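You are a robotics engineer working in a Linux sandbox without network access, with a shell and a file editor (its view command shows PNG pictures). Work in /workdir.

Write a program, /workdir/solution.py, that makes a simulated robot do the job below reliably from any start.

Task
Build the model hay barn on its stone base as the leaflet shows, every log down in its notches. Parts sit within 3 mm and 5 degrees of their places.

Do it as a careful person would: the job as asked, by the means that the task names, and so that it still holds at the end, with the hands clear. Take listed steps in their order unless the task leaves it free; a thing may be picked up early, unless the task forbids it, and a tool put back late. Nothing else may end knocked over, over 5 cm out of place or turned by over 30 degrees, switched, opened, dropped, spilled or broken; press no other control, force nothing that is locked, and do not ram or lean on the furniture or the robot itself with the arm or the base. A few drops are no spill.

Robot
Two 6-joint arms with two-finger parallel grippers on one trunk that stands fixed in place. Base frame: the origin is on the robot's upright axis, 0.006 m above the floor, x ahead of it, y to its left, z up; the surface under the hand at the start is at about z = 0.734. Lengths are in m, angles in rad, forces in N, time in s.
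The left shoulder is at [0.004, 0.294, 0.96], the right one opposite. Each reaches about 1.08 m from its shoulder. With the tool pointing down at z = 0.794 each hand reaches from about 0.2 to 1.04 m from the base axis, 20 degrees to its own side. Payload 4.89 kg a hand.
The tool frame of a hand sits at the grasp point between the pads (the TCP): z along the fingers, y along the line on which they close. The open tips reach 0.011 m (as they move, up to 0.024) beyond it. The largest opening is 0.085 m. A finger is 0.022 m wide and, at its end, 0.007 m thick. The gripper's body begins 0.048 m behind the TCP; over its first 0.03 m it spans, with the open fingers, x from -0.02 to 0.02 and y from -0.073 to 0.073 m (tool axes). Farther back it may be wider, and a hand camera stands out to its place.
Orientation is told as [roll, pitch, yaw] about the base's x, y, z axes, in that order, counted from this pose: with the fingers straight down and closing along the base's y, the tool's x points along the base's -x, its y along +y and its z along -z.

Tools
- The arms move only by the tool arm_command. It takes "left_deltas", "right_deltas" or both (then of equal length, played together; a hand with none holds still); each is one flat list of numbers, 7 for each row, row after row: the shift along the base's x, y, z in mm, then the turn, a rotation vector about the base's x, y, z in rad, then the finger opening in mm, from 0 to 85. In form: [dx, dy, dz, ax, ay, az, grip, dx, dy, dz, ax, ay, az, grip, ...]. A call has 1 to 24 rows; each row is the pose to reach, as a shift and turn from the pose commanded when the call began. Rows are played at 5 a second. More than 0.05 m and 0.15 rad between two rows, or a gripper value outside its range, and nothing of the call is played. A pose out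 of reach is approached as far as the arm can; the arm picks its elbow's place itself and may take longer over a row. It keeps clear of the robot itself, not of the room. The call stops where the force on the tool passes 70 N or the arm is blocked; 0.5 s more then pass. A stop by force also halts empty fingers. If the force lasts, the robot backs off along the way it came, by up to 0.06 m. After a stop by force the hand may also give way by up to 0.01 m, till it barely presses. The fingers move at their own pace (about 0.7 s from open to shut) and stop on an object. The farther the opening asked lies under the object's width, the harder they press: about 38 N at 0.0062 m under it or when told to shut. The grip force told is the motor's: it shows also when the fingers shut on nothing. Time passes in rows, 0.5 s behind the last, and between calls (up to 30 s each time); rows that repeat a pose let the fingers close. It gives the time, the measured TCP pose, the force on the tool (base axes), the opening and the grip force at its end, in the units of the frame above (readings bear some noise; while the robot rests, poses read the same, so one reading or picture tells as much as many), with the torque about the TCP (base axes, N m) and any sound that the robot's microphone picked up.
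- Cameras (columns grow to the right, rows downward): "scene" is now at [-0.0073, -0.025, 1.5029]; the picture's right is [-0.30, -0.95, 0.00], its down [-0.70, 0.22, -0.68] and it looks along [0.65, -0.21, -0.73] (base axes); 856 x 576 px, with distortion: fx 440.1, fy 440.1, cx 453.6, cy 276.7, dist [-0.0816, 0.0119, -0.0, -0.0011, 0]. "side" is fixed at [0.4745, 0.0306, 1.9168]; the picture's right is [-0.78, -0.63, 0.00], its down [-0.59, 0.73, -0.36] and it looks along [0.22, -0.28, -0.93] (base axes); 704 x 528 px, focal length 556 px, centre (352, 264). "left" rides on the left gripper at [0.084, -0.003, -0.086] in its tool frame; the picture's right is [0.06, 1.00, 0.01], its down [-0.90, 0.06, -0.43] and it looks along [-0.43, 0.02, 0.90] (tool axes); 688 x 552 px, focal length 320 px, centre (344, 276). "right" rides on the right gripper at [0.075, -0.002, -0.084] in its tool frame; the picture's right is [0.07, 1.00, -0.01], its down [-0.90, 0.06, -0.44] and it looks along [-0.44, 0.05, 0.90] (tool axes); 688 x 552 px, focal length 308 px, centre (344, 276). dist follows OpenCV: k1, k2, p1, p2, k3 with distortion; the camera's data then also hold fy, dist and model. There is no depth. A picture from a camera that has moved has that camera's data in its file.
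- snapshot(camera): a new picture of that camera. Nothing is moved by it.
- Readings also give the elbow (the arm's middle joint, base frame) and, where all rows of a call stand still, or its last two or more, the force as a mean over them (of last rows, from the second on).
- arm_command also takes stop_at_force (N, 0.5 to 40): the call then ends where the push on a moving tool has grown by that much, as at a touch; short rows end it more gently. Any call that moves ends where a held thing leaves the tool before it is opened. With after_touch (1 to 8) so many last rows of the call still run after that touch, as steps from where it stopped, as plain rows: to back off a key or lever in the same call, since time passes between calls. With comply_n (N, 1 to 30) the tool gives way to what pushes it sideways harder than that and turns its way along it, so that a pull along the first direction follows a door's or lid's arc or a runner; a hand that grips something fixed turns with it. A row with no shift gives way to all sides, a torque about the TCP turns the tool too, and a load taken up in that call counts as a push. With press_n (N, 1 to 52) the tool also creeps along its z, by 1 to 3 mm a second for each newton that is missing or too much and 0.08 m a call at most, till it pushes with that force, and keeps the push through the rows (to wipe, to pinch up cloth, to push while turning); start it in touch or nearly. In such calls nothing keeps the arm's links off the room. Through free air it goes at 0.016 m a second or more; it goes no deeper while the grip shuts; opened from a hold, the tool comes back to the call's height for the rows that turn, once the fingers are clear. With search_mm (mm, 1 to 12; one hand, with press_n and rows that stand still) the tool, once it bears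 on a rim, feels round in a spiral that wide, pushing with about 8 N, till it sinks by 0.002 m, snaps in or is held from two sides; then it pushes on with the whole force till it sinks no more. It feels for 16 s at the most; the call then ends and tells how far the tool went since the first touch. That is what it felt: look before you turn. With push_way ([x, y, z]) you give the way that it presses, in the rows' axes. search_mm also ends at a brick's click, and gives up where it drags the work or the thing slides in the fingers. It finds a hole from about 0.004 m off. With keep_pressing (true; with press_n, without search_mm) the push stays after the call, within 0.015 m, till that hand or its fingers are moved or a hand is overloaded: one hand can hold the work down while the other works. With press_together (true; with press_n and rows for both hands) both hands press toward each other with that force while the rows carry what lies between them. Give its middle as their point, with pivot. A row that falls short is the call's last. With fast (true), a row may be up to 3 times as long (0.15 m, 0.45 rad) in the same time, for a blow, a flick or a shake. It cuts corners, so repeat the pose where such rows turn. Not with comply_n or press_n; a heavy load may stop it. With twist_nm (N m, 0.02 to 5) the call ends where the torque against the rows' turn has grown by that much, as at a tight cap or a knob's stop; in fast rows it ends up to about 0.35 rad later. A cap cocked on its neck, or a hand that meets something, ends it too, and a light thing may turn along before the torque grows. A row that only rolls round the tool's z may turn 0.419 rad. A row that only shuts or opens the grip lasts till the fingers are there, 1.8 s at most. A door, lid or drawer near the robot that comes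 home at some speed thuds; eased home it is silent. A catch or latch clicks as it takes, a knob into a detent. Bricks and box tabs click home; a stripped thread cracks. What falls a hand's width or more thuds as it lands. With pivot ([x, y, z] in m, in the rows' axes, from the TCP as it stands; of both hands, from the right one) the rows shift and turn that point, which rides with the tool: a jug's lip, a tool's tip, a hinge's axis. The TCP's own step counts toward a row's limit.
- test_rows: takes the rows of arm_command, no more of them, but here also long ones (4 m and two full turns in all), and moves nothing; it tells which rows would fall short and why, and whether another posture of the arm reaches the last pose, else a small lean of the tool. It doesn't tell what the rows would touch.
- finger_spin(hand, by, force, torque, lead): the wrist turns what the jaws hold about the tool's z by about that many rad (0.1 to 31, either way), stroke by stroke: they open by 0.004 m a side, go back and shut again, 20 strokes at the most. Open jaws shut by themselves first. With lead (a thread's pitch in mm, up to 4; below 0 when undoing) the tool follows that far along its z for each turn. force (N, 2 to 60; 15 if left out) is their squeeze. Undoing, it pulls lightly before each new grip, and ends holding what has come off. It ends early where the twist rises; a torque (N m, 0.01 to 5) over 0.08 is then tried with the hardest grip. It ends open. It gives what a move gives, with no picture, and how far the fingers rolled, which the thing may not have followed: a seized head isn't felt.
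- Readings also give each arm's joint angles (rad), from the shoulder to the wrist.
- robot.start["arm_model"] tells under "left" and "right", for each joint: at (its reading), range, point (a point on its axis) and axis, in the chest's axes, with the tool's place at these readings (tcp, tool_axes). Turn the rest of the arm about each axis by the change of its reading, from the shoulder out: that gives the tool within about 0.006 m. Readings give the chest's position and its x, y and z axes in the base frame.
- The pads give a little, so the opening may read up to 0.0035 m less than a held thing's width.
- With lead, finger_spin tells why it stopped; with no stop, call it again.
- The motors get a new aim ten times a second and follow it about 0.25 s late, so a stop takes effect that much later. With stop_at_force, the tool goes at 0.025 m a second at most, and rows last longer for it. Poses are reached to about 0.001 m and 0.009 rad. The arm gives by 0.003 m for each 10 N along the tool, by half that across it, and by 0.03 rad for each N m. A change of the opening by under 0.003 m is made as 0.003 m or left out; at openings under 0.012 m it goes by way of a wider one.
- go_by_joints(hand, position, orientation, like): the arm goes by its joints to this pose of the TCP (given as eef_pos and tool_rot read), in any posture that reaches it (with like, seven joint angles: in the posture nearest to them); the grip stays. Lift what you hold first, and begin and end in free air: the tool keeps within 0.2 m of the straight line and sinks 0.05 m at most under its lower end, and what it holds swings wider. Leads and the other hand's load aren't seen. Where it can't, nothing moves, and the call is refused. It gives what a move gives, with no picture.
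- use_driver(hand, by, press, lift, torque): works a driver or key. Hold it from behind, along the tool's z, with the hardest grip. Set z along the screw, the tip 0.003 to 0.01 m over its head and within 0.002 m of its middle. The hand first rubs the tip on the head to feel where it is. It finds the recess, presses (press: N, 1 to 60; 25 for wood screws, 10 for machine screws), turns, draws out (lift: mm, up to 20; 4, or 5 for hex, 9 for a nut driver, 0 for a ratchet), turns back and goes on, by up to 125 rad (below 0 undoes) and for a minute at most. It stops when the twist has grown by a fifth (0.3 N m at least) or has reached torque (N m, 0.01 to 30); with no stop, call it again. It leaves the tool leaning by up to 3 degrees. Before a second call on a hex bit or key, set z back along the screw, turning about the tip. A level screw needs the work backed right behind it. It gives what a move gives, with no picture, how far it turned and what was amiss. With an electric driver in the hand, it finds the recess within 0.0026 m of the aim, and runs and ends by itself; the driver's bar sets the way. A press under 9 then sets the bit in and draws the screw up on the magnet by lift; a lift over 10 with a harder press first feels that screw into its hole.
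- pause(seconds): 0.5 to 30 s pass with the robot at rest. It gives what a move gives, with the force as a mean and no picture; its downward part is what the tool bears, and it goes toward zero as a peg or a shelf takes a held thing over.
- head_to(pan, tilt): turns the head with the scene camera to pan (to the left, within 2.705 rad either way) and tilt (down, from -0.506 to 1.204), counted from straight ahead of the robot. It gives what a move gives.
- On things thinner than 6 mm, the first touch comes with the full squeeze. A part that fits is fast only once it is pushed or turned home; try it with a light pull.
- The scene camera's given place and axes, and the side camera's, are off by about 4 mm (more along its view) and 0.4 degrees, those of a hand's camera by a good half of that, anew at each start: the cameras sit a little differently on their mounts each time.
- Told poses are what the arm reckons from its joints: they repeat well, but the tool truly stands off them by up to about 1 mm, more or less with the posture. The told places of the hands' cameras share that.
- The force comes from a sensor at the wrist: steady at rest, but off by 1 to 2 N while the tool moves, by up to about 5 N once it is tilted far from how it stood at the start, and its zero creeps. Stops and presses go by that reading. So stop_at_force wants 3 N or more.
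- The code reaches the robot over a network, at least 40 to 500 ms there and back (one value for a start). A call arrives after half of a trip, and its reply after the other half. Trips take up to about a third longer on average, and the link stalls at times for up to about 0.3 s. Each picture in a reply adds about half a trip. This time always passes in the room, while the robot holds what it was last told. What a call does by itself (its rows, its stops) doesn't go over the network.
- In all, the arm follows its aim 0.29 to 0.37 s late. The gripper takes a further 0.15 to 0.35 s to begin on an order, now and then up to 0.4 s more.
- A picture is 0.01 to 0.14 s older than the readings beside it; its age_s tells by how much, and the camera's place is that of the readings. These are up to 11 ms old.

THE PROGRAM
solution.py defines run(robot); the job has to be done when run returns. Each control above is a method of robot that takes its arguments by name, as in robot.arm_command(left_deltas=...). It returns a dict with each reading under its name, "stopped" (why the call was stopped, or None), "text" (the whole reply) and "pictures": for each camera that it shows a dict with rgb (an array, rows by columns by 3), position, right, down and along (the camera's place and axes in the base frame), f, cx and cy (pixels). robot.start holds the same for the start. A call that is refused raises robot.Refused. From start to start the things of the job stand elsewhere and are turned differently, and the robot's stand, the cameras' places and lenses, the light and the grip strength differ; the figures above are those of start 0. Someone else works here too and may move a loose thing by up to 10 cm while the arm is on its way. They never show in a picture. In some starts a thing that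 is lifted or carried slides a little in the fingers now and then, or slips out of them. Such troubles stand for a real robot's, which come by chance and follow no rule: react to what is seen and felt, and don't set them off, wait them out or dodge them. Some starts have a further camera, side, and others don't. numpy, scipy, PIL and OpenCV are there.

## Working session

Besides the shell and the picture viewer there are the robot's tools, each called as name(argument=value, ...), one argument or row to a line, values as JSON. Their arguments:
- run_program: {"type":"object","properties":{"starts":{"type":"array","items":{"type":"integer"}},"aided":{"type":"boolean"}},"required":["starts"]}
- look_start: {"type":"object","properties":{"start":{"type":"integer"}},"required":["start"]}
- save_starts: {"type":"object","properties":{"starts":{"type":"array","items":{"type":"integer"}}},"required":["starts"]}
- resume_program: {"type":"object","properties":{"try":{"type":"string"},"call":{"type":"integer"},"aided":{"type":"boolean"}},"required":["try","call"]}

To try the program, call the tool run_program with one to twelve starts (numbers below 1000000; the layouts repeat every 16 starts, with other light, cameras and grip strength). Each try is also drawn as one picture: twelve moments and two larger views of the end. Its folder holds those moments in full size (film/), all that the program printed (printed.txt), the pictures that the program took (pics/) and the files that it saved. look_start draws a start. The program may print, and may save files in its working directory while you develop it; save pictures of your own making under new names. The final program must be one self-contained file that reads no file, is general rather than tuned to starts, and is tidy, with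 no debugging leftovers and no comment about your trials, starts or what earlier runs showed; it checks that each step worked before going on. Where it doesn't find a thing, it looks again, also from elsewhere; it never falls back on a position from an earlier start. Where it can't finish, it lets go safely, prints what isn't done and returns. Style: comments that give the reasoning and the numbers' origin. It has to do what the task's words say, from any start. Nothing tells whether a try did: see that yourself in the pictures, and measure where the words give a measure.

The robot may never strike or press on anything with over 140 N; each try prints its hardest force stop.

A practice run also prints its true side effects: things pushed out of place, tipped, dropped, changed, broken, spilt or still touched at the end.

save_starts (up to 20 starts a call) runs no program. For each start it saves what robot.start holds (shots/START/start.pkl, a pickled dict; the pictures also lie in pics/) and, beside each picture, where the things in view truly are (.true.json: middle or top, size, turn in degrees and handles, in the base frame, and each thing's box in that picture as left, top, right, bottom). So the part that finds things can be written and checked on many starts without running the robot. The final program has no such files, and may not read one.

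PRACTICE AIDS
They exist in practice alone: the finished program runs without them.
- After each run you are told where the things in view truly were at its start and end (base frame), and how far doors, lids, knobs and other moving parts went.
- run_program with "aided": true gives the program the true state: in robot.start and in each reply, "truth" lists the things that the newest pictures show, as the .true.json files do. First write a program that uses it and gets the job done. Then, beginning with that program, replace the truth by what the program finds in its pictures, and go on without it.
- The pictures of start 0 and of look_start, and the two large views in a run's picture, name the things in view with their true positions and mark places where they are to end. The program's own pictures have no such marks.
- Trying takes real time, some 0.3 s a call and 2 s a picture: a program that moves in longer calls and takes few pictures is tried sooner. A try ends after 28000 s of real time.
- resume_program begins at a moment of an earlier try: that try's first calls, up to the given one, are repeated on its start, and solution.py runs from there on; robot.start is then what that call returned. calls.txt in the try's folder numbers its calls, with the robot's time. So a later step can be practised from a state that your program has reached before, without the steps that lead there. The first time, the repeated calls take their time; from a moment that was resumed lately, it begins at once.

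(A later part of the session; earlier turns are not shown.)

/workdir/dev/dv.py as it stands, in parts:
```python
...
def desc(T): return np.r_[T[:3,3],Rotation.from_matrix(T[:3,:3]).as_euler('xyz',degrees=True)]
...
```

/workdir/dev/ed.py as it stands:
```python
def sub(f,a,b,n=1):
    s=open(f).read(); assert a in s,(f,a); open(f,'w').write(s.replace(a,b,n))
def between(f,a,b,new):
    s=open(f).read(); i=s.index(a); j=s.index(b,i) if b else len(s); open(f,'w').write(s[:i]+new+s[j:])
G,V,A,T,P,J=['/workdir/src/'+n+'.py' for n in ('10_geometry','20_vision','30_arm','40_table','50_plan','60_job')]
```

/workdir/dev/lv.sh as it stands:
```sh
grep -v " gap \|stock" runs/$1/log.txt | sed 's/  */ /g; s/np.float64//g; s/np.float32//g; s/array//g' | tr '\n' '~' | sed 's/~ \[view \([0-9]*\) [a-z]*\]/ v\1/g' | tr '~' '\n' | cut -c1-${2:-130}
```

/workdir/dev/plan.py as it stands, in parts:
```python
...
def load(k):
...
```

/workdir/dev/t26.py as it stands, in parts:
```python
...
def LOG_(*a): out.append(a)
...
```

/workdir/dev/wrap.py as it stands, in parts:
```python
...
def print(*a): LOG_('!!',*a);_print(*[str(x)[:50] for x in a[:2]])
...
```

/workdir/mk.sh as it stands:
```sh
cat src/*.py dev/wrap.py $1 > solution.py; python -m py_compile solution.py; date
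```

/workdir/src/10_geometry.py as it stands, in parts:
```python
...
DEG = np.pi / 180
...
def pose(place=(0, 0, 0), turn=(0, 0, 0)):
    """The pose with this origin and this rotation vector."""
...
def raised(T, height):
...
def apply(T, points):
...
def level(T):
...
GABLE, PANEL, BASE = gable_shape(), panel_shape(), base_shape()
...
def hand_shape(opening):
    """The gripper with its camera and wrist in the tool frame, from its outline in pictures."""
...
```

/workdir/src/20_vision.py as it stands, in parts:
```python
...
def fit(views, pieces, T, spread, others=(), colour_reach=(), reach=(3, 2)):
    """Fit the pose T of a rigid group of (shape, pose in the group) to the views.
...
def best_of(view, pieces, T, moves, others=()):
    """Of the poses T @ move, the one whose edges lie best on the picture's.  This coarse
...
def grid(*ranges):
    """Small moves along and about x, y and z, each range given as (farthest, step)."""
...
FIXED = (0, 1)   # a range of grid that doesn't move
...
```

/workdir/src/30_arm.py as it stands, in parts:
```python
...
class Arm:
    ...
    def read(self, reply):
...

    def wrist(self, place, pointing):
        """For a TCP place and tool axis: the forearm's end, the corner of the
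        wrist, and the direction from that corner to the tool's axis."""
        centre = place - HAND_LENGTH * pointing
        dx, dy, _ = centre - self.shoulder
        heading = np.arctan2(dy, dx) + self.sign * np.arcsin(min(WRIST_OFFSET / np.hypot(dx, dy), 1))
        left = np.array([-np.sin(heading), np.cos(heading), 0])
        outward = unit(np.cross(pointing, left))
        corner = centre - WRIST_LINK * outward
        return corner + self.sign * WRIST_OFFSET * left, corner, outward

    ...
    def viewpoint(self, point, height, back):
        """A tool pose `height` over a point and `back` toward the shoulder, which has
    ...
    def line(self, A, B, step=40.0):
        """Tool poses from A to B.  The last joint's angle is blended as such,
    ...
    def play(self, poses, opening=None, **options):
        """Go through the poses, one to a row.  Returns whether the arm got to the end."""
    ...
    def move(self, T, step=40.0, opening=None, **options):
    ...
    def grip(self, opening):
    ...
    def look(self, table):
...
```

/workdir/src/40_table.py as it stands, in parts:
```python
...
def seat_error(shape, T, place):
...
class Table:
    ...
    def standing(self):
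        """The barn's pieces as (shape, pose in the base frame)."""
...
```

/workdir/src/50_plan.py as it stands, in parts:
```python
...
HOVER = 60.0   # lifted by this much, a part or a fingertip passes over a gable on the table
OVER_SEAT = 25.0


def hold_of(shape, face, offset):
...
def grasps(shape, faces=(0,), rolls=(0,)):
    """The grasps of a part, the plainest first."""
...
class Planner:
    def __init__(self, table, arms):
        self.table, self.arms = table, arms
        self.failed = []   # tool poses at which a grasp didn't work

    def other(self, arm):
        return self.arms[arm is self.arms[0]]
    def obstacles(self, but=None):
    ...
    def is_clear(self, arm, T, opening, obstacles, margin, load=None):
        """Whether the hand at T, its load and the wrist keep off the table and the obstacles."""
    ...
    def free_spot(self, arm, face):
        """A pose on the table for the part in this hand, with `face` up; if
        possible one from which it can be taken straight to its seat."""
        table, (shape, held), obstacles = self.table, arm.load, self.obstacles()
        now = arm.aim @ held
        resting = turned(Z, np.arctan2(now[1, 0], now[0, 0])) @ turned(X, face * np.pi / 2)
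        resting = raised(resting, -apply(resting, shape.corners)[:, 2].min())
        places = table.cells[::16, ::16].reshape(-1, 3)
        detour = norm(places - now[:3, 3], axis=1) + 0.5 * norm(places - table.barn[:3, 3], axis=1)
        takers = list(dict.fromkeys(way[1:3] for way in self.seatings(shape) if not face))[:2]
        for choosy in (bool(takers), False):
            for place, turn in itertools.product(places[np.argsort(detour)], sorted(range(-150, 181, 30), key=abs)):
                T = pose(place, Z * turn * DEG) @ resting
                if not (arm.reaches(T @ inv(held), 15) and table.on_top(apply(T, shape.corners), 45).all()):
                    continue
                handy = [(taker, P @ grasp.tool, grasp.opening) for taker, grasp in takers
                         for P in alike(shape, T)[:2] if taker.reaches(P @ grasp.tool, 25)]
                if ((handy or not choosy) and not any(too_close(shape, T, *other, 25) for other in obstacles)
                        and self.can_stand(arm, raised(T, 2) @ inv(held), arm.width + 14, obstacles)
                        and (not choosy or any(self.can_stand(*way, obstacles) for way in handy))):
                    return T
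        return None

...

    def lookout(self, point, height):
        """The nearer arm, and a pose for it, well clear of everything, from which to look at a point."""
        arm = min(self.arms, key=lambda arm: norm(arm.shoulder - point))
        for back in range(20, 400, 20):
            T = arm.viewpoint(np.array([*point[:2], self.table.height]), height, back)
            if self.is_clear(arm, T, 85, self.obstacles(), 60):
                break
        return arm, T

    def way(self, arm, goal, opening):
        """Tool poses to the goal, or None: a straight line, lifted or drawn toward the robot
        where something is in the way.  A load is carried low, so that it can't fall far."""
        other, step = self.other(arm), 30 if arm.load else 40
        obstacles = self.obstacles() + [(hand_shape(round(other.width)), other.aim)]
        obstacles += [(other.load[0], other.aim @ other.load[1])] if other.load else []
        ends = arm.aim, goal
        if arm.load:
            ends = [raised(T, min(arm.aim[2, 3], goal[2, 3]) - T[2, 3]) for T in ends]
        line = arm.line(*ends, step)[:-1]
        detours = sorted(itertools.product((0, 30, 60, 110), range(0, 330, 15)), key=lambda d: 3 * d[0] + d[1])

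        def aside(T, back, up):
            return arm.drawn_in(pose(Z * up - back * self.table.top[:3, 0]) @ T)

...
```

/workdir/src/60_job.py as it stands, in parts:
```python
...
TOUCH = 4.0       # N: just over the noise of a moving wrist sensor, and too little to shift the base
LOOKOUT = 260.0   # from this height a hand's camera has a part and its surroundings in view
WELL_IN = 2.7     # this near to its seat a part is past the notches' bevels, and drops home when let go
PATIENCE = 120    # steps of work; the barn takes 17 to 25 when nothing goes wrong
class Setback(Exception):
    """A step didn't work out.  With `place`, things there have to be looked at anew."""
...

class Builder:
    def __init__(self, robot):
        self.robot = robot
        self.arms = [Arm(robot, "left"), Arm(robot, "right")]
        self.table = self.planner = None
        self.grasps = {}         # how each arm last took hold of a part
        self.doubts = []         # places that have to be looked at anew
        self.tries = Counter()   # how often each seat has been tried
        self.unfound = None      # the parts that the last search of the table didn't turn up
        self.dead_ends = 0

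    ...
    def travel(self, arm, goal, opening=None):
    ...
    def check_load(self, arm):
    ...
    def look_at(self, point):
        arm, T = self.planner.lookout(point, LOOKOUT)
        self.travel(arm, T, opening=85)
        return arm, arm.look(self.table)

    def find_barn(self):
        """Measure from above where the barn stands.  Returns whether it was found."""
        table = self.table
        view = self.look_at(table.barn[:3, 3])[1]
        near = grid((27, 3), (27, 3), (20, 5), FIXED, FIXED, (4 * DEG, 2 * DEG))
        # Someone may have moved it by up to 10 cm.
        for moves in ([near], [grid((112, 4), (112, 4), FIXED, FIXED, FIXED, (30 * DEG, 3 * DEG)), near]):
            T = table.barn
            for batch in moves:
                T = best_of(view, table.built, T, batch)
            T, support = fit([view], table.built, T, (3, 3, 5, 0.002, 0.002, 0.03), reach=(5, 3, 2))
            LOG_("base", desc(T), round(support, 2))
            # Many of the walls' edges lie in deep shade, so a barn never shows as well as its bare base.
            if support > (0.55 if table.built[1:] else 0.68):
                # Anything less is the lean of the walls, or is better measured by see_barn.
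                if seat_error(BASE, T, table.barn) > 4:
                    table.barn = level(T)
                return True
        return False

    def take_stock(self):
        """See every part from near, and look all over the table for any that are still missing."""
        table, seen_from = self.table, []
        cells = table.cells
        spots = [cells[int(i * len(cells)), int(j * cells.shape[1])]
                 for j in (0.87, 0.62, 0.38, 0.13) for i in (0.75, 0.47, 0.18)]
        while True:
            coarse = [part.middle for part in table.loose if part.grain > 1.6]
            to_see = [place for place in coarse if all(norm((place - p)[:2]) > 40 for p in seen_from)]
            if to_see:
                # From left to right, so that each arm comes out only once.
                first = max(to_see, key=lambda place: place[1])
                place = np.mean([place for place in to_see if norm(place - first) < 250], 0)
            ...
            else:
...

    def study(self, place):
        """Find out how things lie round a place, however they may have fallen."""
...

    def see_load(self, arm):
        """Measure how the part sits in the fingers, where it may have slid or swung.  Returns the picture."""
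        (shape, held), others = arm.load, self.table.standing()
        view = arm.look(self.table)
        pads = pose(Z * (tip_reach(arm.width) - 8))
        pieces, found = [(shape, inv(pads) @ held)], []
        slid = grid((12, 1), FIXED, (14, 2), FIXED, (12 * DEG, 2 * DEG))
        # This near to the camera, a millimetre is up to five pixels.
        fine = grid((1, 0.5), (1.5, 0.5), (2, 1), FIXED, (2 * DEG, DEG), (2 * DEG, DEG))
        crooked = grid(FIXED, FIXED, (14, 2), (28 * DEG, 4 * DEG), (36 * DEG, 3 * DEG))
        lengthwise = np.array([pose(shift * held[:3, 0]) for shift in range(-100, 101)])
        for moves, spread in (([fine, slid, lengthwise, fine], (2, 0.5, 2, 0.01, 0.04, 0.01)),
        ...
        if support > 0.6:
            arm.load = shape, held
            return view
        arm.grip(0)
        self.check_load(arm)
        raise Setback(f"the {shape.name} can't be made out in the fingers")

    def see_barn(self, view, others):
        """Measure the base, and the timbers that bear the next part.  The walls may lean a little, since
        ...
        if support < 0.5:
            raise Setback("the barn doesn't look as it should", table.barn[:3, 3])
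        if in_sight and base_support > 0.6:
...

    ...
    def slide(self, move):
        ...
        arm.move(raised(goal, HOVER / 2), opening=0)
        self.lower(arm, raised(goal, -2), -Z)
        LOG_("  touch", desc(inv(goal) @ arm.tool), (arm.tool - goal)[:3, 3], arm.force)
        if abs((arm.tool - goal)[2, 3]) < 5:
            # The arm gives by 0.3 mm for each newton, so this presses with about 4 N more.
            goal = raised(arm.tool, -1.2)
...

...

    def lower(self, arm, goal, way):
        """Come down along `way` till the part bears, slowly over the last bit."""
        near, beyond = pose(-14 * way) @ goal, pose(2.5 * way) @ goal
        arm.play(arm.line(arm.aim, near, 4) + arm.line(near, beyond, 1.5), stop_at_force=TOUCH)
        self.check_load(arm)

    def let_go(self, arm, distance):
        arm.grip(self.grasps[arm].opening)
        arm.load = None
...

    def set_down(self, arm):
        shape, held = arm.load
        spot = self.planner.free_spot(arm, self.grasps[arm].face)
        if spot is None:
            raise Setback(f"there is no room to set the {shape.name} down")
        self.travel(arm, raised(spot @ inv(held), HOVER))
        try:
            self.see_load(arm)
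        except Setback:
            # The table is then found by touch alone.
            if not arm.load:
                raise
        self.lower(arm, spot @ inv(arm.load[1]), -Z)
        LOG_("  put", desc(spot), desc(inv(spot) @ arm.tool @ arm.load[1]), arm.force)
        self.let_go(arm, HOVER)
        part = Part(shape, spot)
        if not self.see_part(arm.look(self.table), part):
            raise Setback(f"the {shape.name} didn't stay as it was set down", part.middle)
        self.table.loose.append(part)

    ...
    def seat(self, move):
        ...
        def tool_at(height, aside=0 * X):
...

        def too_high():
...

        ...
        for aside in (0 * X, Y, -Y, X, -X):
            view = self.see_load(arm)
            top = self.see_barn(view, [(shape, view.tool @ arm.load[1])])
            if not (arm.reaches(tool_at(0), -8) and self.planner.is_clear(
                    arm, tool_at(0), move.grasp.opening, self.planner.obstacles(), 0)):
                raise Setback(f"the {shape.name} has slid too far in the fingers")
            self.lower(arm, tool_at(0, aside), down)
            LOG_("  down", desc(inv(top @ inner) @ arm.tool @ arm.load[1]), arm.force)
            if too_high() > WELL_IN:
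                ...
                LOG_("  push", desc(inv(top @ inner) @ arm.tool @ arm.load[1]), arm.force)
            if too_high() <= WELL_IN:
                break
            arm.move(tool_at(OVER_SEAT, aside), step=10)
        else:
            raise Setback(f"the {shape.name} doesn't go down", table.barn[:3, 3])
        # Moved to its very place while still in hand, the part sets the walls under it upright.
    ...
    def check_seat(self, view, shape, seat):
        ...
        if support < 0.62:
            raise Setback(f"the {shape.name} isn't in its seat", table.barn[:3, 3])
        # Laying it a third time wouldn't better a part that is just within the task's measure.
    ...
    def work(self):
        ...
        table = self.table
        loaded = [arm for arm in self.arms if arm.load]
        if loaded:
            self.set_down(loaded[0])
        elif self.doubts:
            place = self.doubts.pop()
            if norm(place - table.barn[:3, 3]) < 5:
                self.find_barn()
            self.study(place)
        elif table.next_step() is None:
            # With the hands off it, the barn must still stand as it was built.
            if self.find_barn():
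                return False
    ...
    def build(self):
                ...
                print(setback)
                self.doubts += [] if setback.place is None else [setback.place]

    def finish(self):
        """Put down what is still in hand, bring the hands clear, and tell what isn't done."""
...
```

```bash
cd /workdir; sh dev/lv.sh 017_start215 130 | grep -v "gripped" | head -48; echo ......; sh dev/lv.sh 017_start213 130 | grep -v "gripped" | tail -42
```

```text
 [view 0 right]
base [ 597.2 -173.3 749.3 -0. -0. 162.2] 0.94 v1 v2 v3 v4 v5 v6 v7
calibrated left 6 [-0.3 -0.7 0.3] [0.7 0.1] [1. 0.5] 0.29 v8 v9 v10 v11 v12 v13
calibrated right 6 [-0.1 -0.3 0.3] [0. 0.1] [ 0.2 -0.3] 0.21 v14 v15 v16 v17 v18 v19 v20
short log right (0, 0, 0, 0) [741. -7.] seat 117.4 v21
 pick False True [ 0.1 -0.1 0.2 0. -0. -0.1] [0.95, 0.8, 0.75, 0.62]
 held [-0.3 0. 0.4 -0.1 0.1 -0.2] 0.88 22.0 v23
 held [-0. -0. 0. -0.1 0. 0. ] 0.84 22.0
 base [-0.2 0.2 -0. 0. ] 0.16 True lean [-1.3 -4. -0. 0.5] 0.25
!! the barn doesn't look as it should v24
 held [ 0. -0. -0. -0.1 -0. 0. ] 0.88 22.0
 put [705.2 -72.9 749.6 0. 0. -17.7] [ 0.4 -0. 32.5 -0.1 -0. 0.2] [1. 0.1 0.8] v25
 pick False False [28.6 26.1 11. 90. -0. -2.7] [0.46, 0.45, 0.45, 0.44]
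!! the short log didn't stay as it was set down v26 v27 v28 v29 v30
 stray 2683 0.98 [('short log', ([716. , -47. , 775.6, 90.3, 0.1, -17.7]), 0.88)]
studied [705.2 -72.9 760.6] 17 1 [] v31
base [ 584.9 -152.6 727.9 0. 0. 162.4] 0.35
base [578.3 -91.3 748.9 -0.1 -0. 162.4] 0.88 v32 v33 v34 v35 v36
studied [ 597.5 -172.9 749.6] 17 1 []
short log right (1, 0, 0, 0) [709. -68.] table 186.6 v37
 pick True True [ 0.1 0.5 -0. -0. -0.1 -0.2] [0.88, 0.81, 0.65, 0.54]
 held [ 0.1 0.1 0.1 -0.1 -0.1 -0.3] 0.85 22.0
 hand over (0, 60, 0, 0) [572.2 6.9 821.8 44.9 0.2 154.8] v39
 held [-0.1 0. -0. 0.2 0.1 0. ] 0.87 22.0
 held [ 0.4 -0. 0.3 0.1 -0. 0. ] 0.94 22.0 v41
 held [ 0.1 -0. -0.1 -0.1 -0.1 -0. ] 0.94 22.0
 put [565. 113.4 749.6 0. 0. 94.8] [-0.2 -0.2 -0.2 0.1 0.1 0.1] [-0.1 -0.5 0. ] v42
 pick False True [ 0.5 0.2 -0.1 0. 0.1 0. ] [0.88, 0.74, 0.83, 0.74]
short log right (0, 0, 0, 0) [565. 114.] seat 234.3 v43
 pick False True [-0.1 -0.5 -0.2 -0. -0. -0.1] [0.93, 0.78, 0.73, 0.67]
 held [-0.1 -0. 0.2 -0.1 -0. -0. ] 0.92 22.0 v45
 held [-0.1 0. 0.1 -0. 0.1 0. ] 0.92 22.0
 base [-0.6 0.3 0.1 0.1] 0.8 True lean [-0.1 0.4 0.6 0. ] 0.95
 down [-0.4 0. 0.5 -0. 0.2 0.3] [ 0.5 -0.6 1.1]
 shift [-0.7 0.2 -0. ] [-0.3 -0.2 0.6] [ 0.5 -1.6 0. ] v46
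 base [-0.1 0.3 0.1 -0. ] 0.92 True lean [-0. 0.4 0.4 -0. ] 0.95
 done [-0.2 -0.1 0.5 0. -0.2 0. ] 0.92 0.7
short log right (0, 0, 0, 0) [726. 111.] seat 286.4 v47
 pick False True [ 0.2 0.1 0.4 -0. -0.1 -0.2] [0.87, 0.81, 0.74, 0.7]
 held [-0.1 0. -0.4 -0. -0. -0.1] 0.9 22.0 v49
 held [-0. -0. 0.1 -0.1 0. 0. ] 0.9 22.0
 base [ 0.3 0.1 0.1 -0.1] 0.95 True lean [ 0.3 0.2 0.3 -0.1] 0.94
 down [ 0.7 -0.4 0.5 0.1 -0.2 0.1] [ 0. -0.5 0.4]
 shift [-0.5 0.3 -0. ] [-0.3 -0.3 0.8] [0.4 0.3 0.4] v50
 base [ 0.1 0.1 0.1 -0. ] 0.93 True lean [ 0.1 0.2 0.3 -0. ] 0.95
 done [-0.6 -0.3 0.5 0.1 0.2 0. ] 0.89 0.7
long log left (0, 0, 0, 0) [711. 60.] seat 256.3 v51
 pick False True [-0.2 0.1 0.4 0. -0. -0.1] [0.85, 0.68, 0.96, 0.76]
......
 held [ 0.6 0.1 -0.4 0.2 0.3 -0.1] 0.91 22.0 v94
 held [-0. -0.1 0.1 -0. 0.1 0. ] 0.83 22.0
 base [ 0.2 -0. -0. 0.1] 0.66 True lean [-0.2 0.1 0.5 0.2] 0.97
 down [0. 0.2 0.4 0. 0.1 0.3] [0.4 0.3 1.8]
 shift [ 0.3 -0.4 -0. ] [0.3 0.3 0.9] [ 0.5 -0.8 1.2] v95
 base [ 0.4 -0. -0. 0.1] 0.8 True lean [0.2 0.1 0.5 0.4] 0.93
 done [0.4 0.3 1.2 0.3 0.4 0.4] 0.84 1.8
slide roof panel left [1088. 339. 779.6 -174.4 39.7 -175.7] [-153.5 45.1 0. ] v96
 pick False True [-3.2 0.7 1.5 -0.4 -0. -0.1] [0.73]
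 touch [-0.5 0.1 -1.6 0.2 -0.2 -0.1] [-0.7 0.2 1.5] [2.4 1.8 2.1]
 slid [-154.1 44.8 1.2] [3.9 0.2 4.2] v97 v98 v99 v100 v101
 stray 10596 0.47 [('roof panel', ([942.1, 384.2, 735.6, -0.6, 0.1, 25.5]), 0.96)]
studied [936.5 382.8 745.1] 2 16 []
roof panel left (0, -14, 0, 0) [942. 384.] seat 775.8 v102
 pick False True [-0.3 0.2 0.3 0.1 -0.1 0. ] [0.94]
 held [0.6 0.1 0.7 0.4 0.1 0. ] 0.93 11.9 v104
 held [-0.1 -0. -0.1 -0. 0.1 0.1] 0.95 11.9
 base [-0.1 -0.6 0. -0.2] 0.95 False lean [ 0.6 -0.5 0.2 0.2] 0.87
 down [-0.1 0.7 -0.4 -0.1 0.2 -0. ] [0.8 0.5 2. ]
 shift [-0.5 2.6 0. ] [-0. -0.3 -0.2] [2.4 1. 2. ] v105
 base [ 0. -0.3 0. -0. ] 0.94 True lean [ 0.1 -0.4 0.5 0.3] 0.89
 done [ 0.1 -0.3 -0.3 0. -0.1 0.3] 0.98 0.8
slide roof panel left [985.1 70.6 780. 160.9 6. 86.5] [-69.1 302.2 0. ] v106
 pick False True [ 1.6 0.8 0.9 -0.1 0.1 -0. ] [0.85]
 touch [-0.1 0. -1.2 -0. 0.1 0.1] [-0.3 0.1 1.1] [1.2 0.4 1.5]
 slid [-68.7 300.8 1.2] [ 2.4 -1. 4.5] v107 v108 v109 v110 v111
 stray 10676 0.47 [('roof panel', ([936. , 305.8, 734.6, -0. , -0.4, -76. ]), 0.89)]
studied [934.5 303.9 744.7] 1 17 []
roof panel left (0, -14, 48, 0) [936. 306.] seat 851.4 v112
 pick False True [ 1. -0.9 0.4 -0. -0. 0.1] [0.91]
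 held [0.1 0.1 1.2 0. 0. 0. ] 0.93 11.9 v114
 held [ 0.3 0.1 -0.1 0.1 0.2 -0. ] 0.97 11.9
 base [-0. 0. 0. 0.] 0.0 False lean [0.2 0.7 0.4 0.6] 0.81
 down [ 0. 0.6 -1. 0. 0.3 0.2] [ 3. -0.9 2.1] v115
 base [-0. 0. 0. 0.] 0.0 False lean [-0.5 0.5 0.1 0.2] 0.82
 done [ 0.3 -0.2 -2.1 0.1 -0.5 -0.2] 0.87 2.9
!! the roof panel is 2.9 mm off its place v116 v117 v118 v119 v120
 stray 16087 0.57 [('roof panel', ([896.9, -55.8, 854.4, -21.7, -0.1, -86.4]), 0.72)]
studied [900. -56.5 862. ] 0 18 [] v121
base [847.5 -59.3 736.7 -0.1 0. 93.8] 0.77
!! The barn is built.
cpu 95.09994668899999
```

```bash
cd /workdir && for r in runs/01[3-7]_*; do [ -f $r/log.txt ] && echo $r $(grep -E "^(short|long|gable|roof|slide).* (seat|table) |lie as it did|get hold|look as it should|needs another" $r/log.txt | awk '/^!!/{printf "%d:%s_%s ", n, $(NF-2), $(NF-1); next}{n++}' | cut -c1-120); done; python dev/show.py v/a.png 4 017_start215:13 017_start215:14 017_start215:15 017_start215:17 017_start215:20 017_start215:21 017_start215:22 017_start215:23
```

```text
runs/013_start10
runs/013_start11
runs/013_start12 8:the_long
runs/013_start13 4:as_it
runs/013_start14
runs/013_start5
runs/013_start6
runs/013_start7 9:as_it
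runs/013_start8
runs/013_start9 17:the_roof
runs/014_start13
runs/014_start5
runs/014_start6
runs/014_start8
runs/014_start9
runs/015_start10
runs/015_start5
runs/015_start6
runs/015_start7
runs/016_start1 22:the_roof
runs/016_start2
runs/016_start4
runs/016_start8 14:the_long
runs/017_start208
runs/017_start209
runs/017_start210
runs/017_start211
runs/017_start212
runs/017_start213
runs/017_start214
runs/017_start215 1:as_it
```

View /workdir/v/a.png

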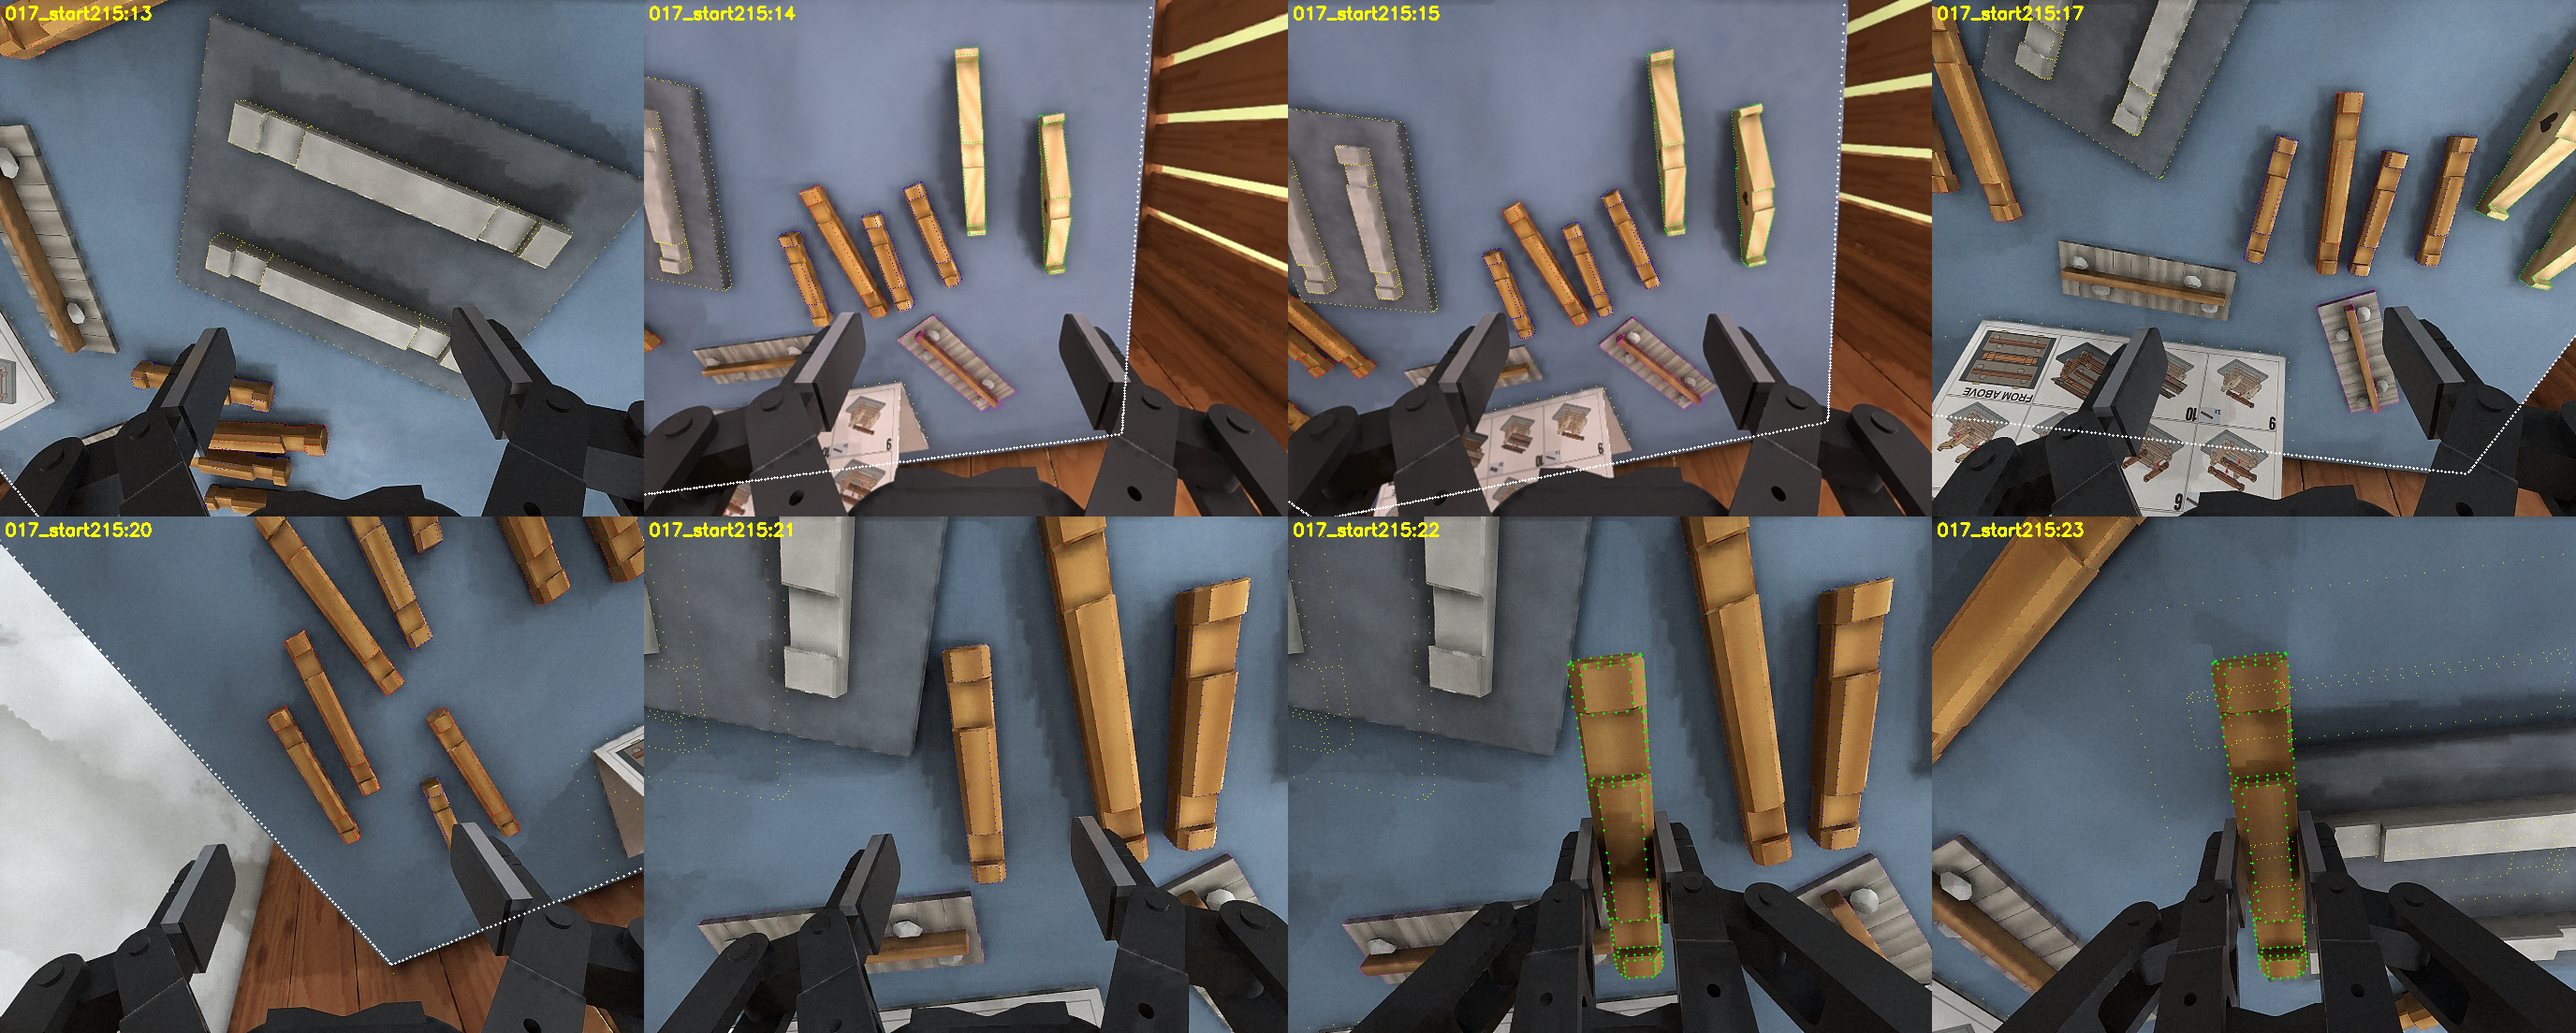

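```bash
cd /workdir && python - <<'EOF'
exec(open('/workdir/dev/ed.py').read())
between(P,"    def lookout(","    def way(",'''    def lookout(self, point):
        """An arm, and a pose for it, well clear of everything, from which to look at a point.
        It is the nearer arm, unless one has a load: that one looks, from as low as will do."""
        arm = min(self.arms, key=lambda arm: (not arm.load, norm(arm.shoulder - point)))
        for back in range(20, 400, 20):
            T = arm.viewpoint(np.array([*point[:2], self.table.height]), 170 if arm.load else LOOKOUT, back)
            if self.is_clear(arm, T, 85, self.obstacles(), 30 if arm.load else 60, arm.load):
                break
        return arm, T

''')
sub(P,"OVER_SEAT = 25.0\n","OVER_SEAT = 25.0\nLOOKOUT = 260.0   # from this height a hand's camera has a part and its surroundings in view\n")
sub(J,"LOOKOUT = 260.0   # from this height a hand's camera has a part and its surroundings in view\n","")
sub(J,"""        arm, T = self.planner.lookout(point, LOOKOUT)
        self.travel(arm, T, opening=85)
""","""        arm, T = self.planner.lookout(point)
        self.travel(arm, T, None if arm.load else 85)
""")
sub(J,"""        view = self.look_at(table.barn[:3, 3])[1]
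        near =""","""        arm, view = self.look_at(table.barn[:3, 3])
        near =""")
sub(J,"""                T = best_of(view, table.built, T, batch)
            T, support = fit([view], table.built, T, (3, 3, 5, 0.002, 0.002, 0.03), reach=(5, 3, 2))""",
"""                T = best_of(view, table.built, T, batch, arm.carried())
            T, support = fit([view], table.built, T, (3, 3, 5, 0.002, 0.002, 0.03), arm.carried(), reach=(5, 3, 2))""")
sub(A,"""    def wrist(self""","""    def carried(self):
        \"\"\"The load, if any, in a list of (shape, pose in the base frame).\"\"\"
        return [(self.load[0], self.tool @ self.load[1])] if self.load else []

    def wrist(self""")
sub(J,"""            view = self.see_load(arm)
            top = self.see_barn(view, [(shape, view.tool @ arm.load[1])])
""","""            view = self.see_load(arm)
            top = self.see_barn(view, arm.carried())
""")
sub(P,"""        obstacles = self.obstacles() + [(hand_shape(round(other.width)), other.aim)]
        obstacles += [(other.load[0], other.aim @ other.load[1])] if other.load else []
""","""        obstacles = [*self.obstacles(), (hand_shape(round(other.width)), other.aim), *other.carried()]
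""")
sub(J,"""        loaded = [arm for arm in self.arms if arm.load]
        if loaded:
            self.set_down(loaded[0])
        elif self.doubts:
            place = self.doubts.pop()
            if norm(place - table.barn[:3, 3]) < 5:
                self.find_barn()
            self.study(place)
""","""        loaded = [arm for arm in self.arms if arm.load]
        if self.barn_in_doubt:
            # Nothing can be planned, or even set down, without knowing where it stands.
            self.barn_in_doubt = False
            self.find_barn()
            self.doubts.append(table.barn[:3, 3])
        elif loaded:
            self.set_down(loaded[0])
        elif self.doubts:
            self.study(self.doubts.pop())
""")
sub(J,"""        self.doubts = []         # places that have to be looked at anew
""","""        self.doubts = []         # places that have to be looked at anew
        self.barn_in_doubt = False
""")
sub(J,"""class Builder:""",'''class BarnSetback(Setback):
    """A setback after which the barn itself has to be looked at anew."""


class Builder:''')
sub(J,"""raise Setback("the barn doesn't look as it should", table.barn[:3, 3])""","""raise BarnSetback("the barn doesn't look as it should")""")
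sub(J,"""raise Setback(f"the {shape.name} doesn't go down", table.barn[:3, 3])""","""raise BarnSetback(f"the {shape.name} doesn't go down")""")
sub(J,"""raise Setback(f"the {shape.name} isn't in its seat", table.barn[:3, 3])""","""raise BarnSetback(f"the {shape.name} isn't in its seat")""")
sub(J,"""                self.doubts += [] if setback.place is None else [setback.place]
""","""                self.doubts += [] if setback.place is None else [setback.place]
                self.barn_in_doubt |= isinstance(setback, BarnSetback)
""")
# set down
between(J,"    def set_down(","        LOG_(\"  put\"",'''    def set_down(self, arm):
        shape, held = arm.load
        spot = self.planner.free_spot(arm, self.grasps[arm].face)
        if spot is None:
            raise Setback(f"there is no room to set the {shape.name} down")
        self.travel(arm, raised(spot @ inv(held), HOVER))
        # If the part can't be made out, the table is found by touch alone.
        seen = False
        with suppress(Setback):
            seen = self.see_load(arm)
        self.check_load(arm)
        hover = arm.aim
        self.lower(arm, spot @ inv(arm.load[1]), -Z)
        if seen and apply(arm.tool @ arm.load[1], shape.corners)[:, 2].min() > self.table.height + 10:
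            arm.move(hover, step=10)
            self.planner.taken.append((shape, spot))
            raise BarnSetback(f"something lies where the {shape.name} was to be set down", spot[:3, 3])
''')
sub(J,"""        arm.grip(0)
        self.check_load(arm)
        raise Setback(f"the {shape.name} can't be made out in the fingers")""","""        arm.grip(0)
        self.check_load(arm)
        raise Setback(f"the {shape.name} can't be made out in the fingers")""")
sub(J,"""        seen = False
        with suppress(Setback):
            seen = self.see_load(arm)
        self.check_load(arm)
""","""        seen = self.measure_load(arm, arm.look(self.table))
""")
sub(J,'''    def see_load(self, arm):
        """Measure how the part sits in the fingers, where it may have slid or swung.  Returns the picture."""
        (shape, held), others = arm.load, self.table.standing()
        view = arm.look(self.table)
''','''    def see_load(self, arm):
        """Returns a picture from this hand, in which its load has been measured."""
        view = arm.look(self.table)
        if not self.measure_load(arm, view):
            raise Setback(f"the {arm.load[0].name} can't be made out in the fingers")
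        return view

    def measure_load(self, arm, view):
        """Find how the part sits in the fingers, where it may have slid or swung.  Returns whether that worked."""
        (shape, held), others = arm.load, self.table.standing()
''')
sub(J,"""            arm.load = shape, held
            return view
        arm.grip(0)
        self.check_load(arm)
        raise Setback(f"the {shape.name} can't be made out in the fingers")
""","""            arm.load = shape, held
            return True
        # It may have slipped out this very moment; then the fingers shut now.
        arm.grip(0)
        self.check_load(arm)
        return False
""")
sub(P,"""        self.failed = []   # tool poses at which a grasp didn't work
""","""        self.failed = []   # tool poses at which a grasp didn't work
        self.taken = []    # (shape, pose) pairs for which there turned out to be no room
""")
sub(P,"table, (shape, held), obstacles = self.table, arm.load, self.obstacles()\n        now","table, (shape, held), obstacles = self.table, arm.load, self.obstacles() + self.taken\n        now")
EOF
sed -n '/def set_down/,/def lower_anywhere/p' src/60_job.py; sed -n '/def work/,/def carry_out/p' src/60_job.py
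```

```text
    def set_down(self, arm):
        shape, held = arm.load
        spot = self.planner.free_spot(arm, self.grasps[arm].face)
        if spot is None:
            raise Setback(f"there is no room to set the {shape.name} down")
        self.travel(arm, raised(spot @ inv(held), HOVER))
        # If the part can't be made out, the table is found by touch alone.
        seen = self.measure_load(arm, arm.look(self.table))
        hover = arm.aim
        self.lower(arm, spot @ inv(arm.load[1]), -Z)
        if seen and apply(arm.tool @ arm.load[1], shape.corners)[:, 2].min() > self.table.height + 10:
            arm.move(hover, step=10)
            self.planner.taken.append((shape, spot))
            raise BarnSetback(f"something lies where the {shape.name} was to be set down", spot[:3, 3])
        LOG_("  put", desc(spot), desc(inv(spot) @ arm.tool @ arm.load[1]), arm.force)
        self.let_go(arm, HOVER)
        part = Part(shape, spot)
        if not self.see_part(arm.look(self.table), part):
            raise Setback(f"the {shape.name} didn't stay as it was set down", part.middle)
        self.table.loose.append(part)

    def lower_anywhere(self, arm):
    def work(self):
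        """Do the most pressing thing.  Returns whether there is more to do."""
        table = self.table
        loaded = [arm for arm in self.arms if arm.load]
        if self.barn_in_doubt:
            # Nothing can be planned, or even set down, without knowing where it stands.
            self.barn_in_doubt = False
            self.find_barn()
            self.doubts.append(table.barn[:3, 3])
        elif loaded:
            self.set_down(loaded[0])
        elif self.doubts:
            self.study(self.doubts.pop())
        elif table.next_step() is None:
            # With the hands off it, the barn must still stand as it was built.
            if self.find_barn():
                return False
            self.dead_ends += 1
            self.study(table.barn[:3, 3])
        elif self.unfound is None or table.missing() - self.unfound:
            self.take_stock()
            if table.missing():
                self.study(table.barn[:3, 3])
            self.unfound = table.missing()
        elif move := self.planner.next_move():
            self.carry_out(move)
        else:
            # Before giving up, everything that matters is looked at and tried afresh.
            self.dead_ends += 1
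            self.planner.failed.clear()
            self.unfound = None
            suspect = [table.next_step()[0], *(table.counts() - KIT)]
            for part in table.loose[:]:
                if part.shape in suspect:
                    table.loose.remove(part)
                    self.doubts.append(part.middle)
        return self.dead_ends < 3

    def carry_out(self, move):
```

```bash
cd /workdir && python - <<'EOF'
import re,glob,numpy as np
z=[];p=[]
for f in glob.glob('runs/01[3-7]_*/log.txt'):
    for l in open(f):
        if l.startswith('  down'):
            v=[float(x) for x in re.findall(r'-?\d+\.\d*',l)];z.append((v[2],f[5:-8],v[6:]))
        if l.startswith('  put'):
            v=[float(x) for x in re.findall(r'-?\d+\.\d*',l)];p.append((v[8],f[5:-8]))
z.sort();p.sort();print(len(z),z[:6],z[-6:]);print(p[:4],p[-6:])
EOF
```

```text
463 [(-2.0, '015_start5', [-1.3, -3.2, 3.2]), (-1.7, '017_start209', [0.9, 0.6, 1.2]), (-1.6, '013_start5', [-1.3, 0.3, 0.6]), (-1.5, '017_start209', [-0.7, -0.2, 1.4]), (-1.2, '013_start10', [0.2, -0.7, 1.2]), (-1.2, '013_start5', [-0.1, 0.7, 1.7])] [(6.2, '013_start10', [0.0, 0.2, 0.0]), (6.3, '017_start212', [0.1, -0.2, 1.0]), (6.3, '017_start214', [0.9, 0.7, 1.4]), (6.5, '016_start4', [-0.5, -0.9, 0.8]), (6.6, '016_start8', [0.0, 0.2, -0.8]), (8.5, '013_start10', [-0.9, 0.9, 1.5])]
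[(-1.2, '016_start1'), (-0.9, '013_start11'), (-0.9, '016_start8'), (-0.8, '015_start6')] [(4.3, '013_start10'), (4.8, '013_start10'), (4.9, '013_start10'), (4.9, '013_start10'), (5.2, '013_start10'), (32.5, '017_start215')]
```

```bash
cd /workdir && python - <<'EOF'
exec(open('/workdir/dev/ed.py').read())
between(J,"    def lower(self","    def let_go(",'''    def lower(self, arm, goal, way):
        """Come down along `way`, slowly over the last bit, till the part bears.  Returns whether it does."""
        near, beyond = pose(-14 * way) @ goal, pose(5 * way) @ goal
        free = arm.play(arm.line(arm.aim, near, 4) + arm.line(near, beyond, 1.5), stop_at_force=TOUCH)
        self.check_load(arm)
        return not free

''')
sub(J,"""        self.lower(arm, raised(goal, -2), -Z)
        LOG_("  touch", desc(inv(goal) @ arm.tool), (arm.tool - goal)[:3, 3], arm.force)
        if abs((arm.tool - goal)[2, 3]) < 5:
""","""        touched = self.lower(arm, goal, -Z)
        LOG_("  touch", desc(inv(goal) @ arm.tool), (arm.tool - goal)[:3, 3], arm.force)
        if touched and (arm.tool - goal)[2, 3] < 5:
""")
sub(J,"""            self.lower(arm, tool_at(0, aside), down)
""","""            borne = self.lower(arm, tool_at(0, aside), down)
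""")
sub(J,"""            if too_high() <= WELL_IN:
                break""","""            if borne and too_high() <= WELL_IN:
                break""")
sub(J,"""            self.barn_in_doubt = False
            self.find_barn()
            self.doubts.append""","""            self.find_barn()
            self.barn_in_doubt = False
            self.doubts.append""")
between(J,"    def find_barn(","    def take_stock(",'''    def find_barn(self):
        """Measure from above where the barn stands.  Returns whether it was found."""
        table = self.table
        near = grid((27, 3), (27, 3), (20, 5), FIXED, FIXED, (4 * DEG, 2 * DEG))
        # Someone may have moved it by up to 10 cm.
        far = grid((112, 4), (112, 4), FIXED, FIXED, FIXED, (30 * DEG, 3 * DEG))
        for aside, moves in ((0, [near]), (0, [far, near]), (70, [far, near]), (-70, [far, near])):
            arm, view = self.look_at(table.barn[:3, 3] + aside * Y)
            T = table.barn
            for batch in moves:
                T = best_of(view, table.built, T, batch, arm.carried())
            T, support = fit([view], table.built, T, (3, 3, 5, 0.002, 0.002, 0.03), arm.carried(), reach=(5, 3, 2))
            LOG_("base", desc(T), round(support, 2))
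            # Many of the walls' edges lie in deep shade, so a barn never shows as well as its bare base.
            if support > (0.55 if table.built[1:] else 0.68):
                # Anything less is the lean of the walls, or is better measured by see_barn.
                if seat_error(BASE, T, table.barn) > 4:
                    table.barn = level(T)
                return True
        return False

''')
EOF
grep -n "table.top\[2, 3\]\|\.barn = " src/*.py
```

```text
src/60_job.py:103:            table.barn = level(np.mean([T for T, _ in seen.values()], 0))
src/60_job.py:104:            table.top[2, 3] = table.barn[2, 3]
src/60_job.py:130:                    table.barn = level(T)
src/60_job.py:240:            table.barn = level((table.barn + raised(base, table.height - base[2, 3])) / 2)
```

```bash
cd /workdir && sh mk.sh && python -m pyflakes solution.py 2>&1 | head
```

```text
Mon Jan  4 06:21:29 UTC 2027
python3.13: No module named pyflakes
```

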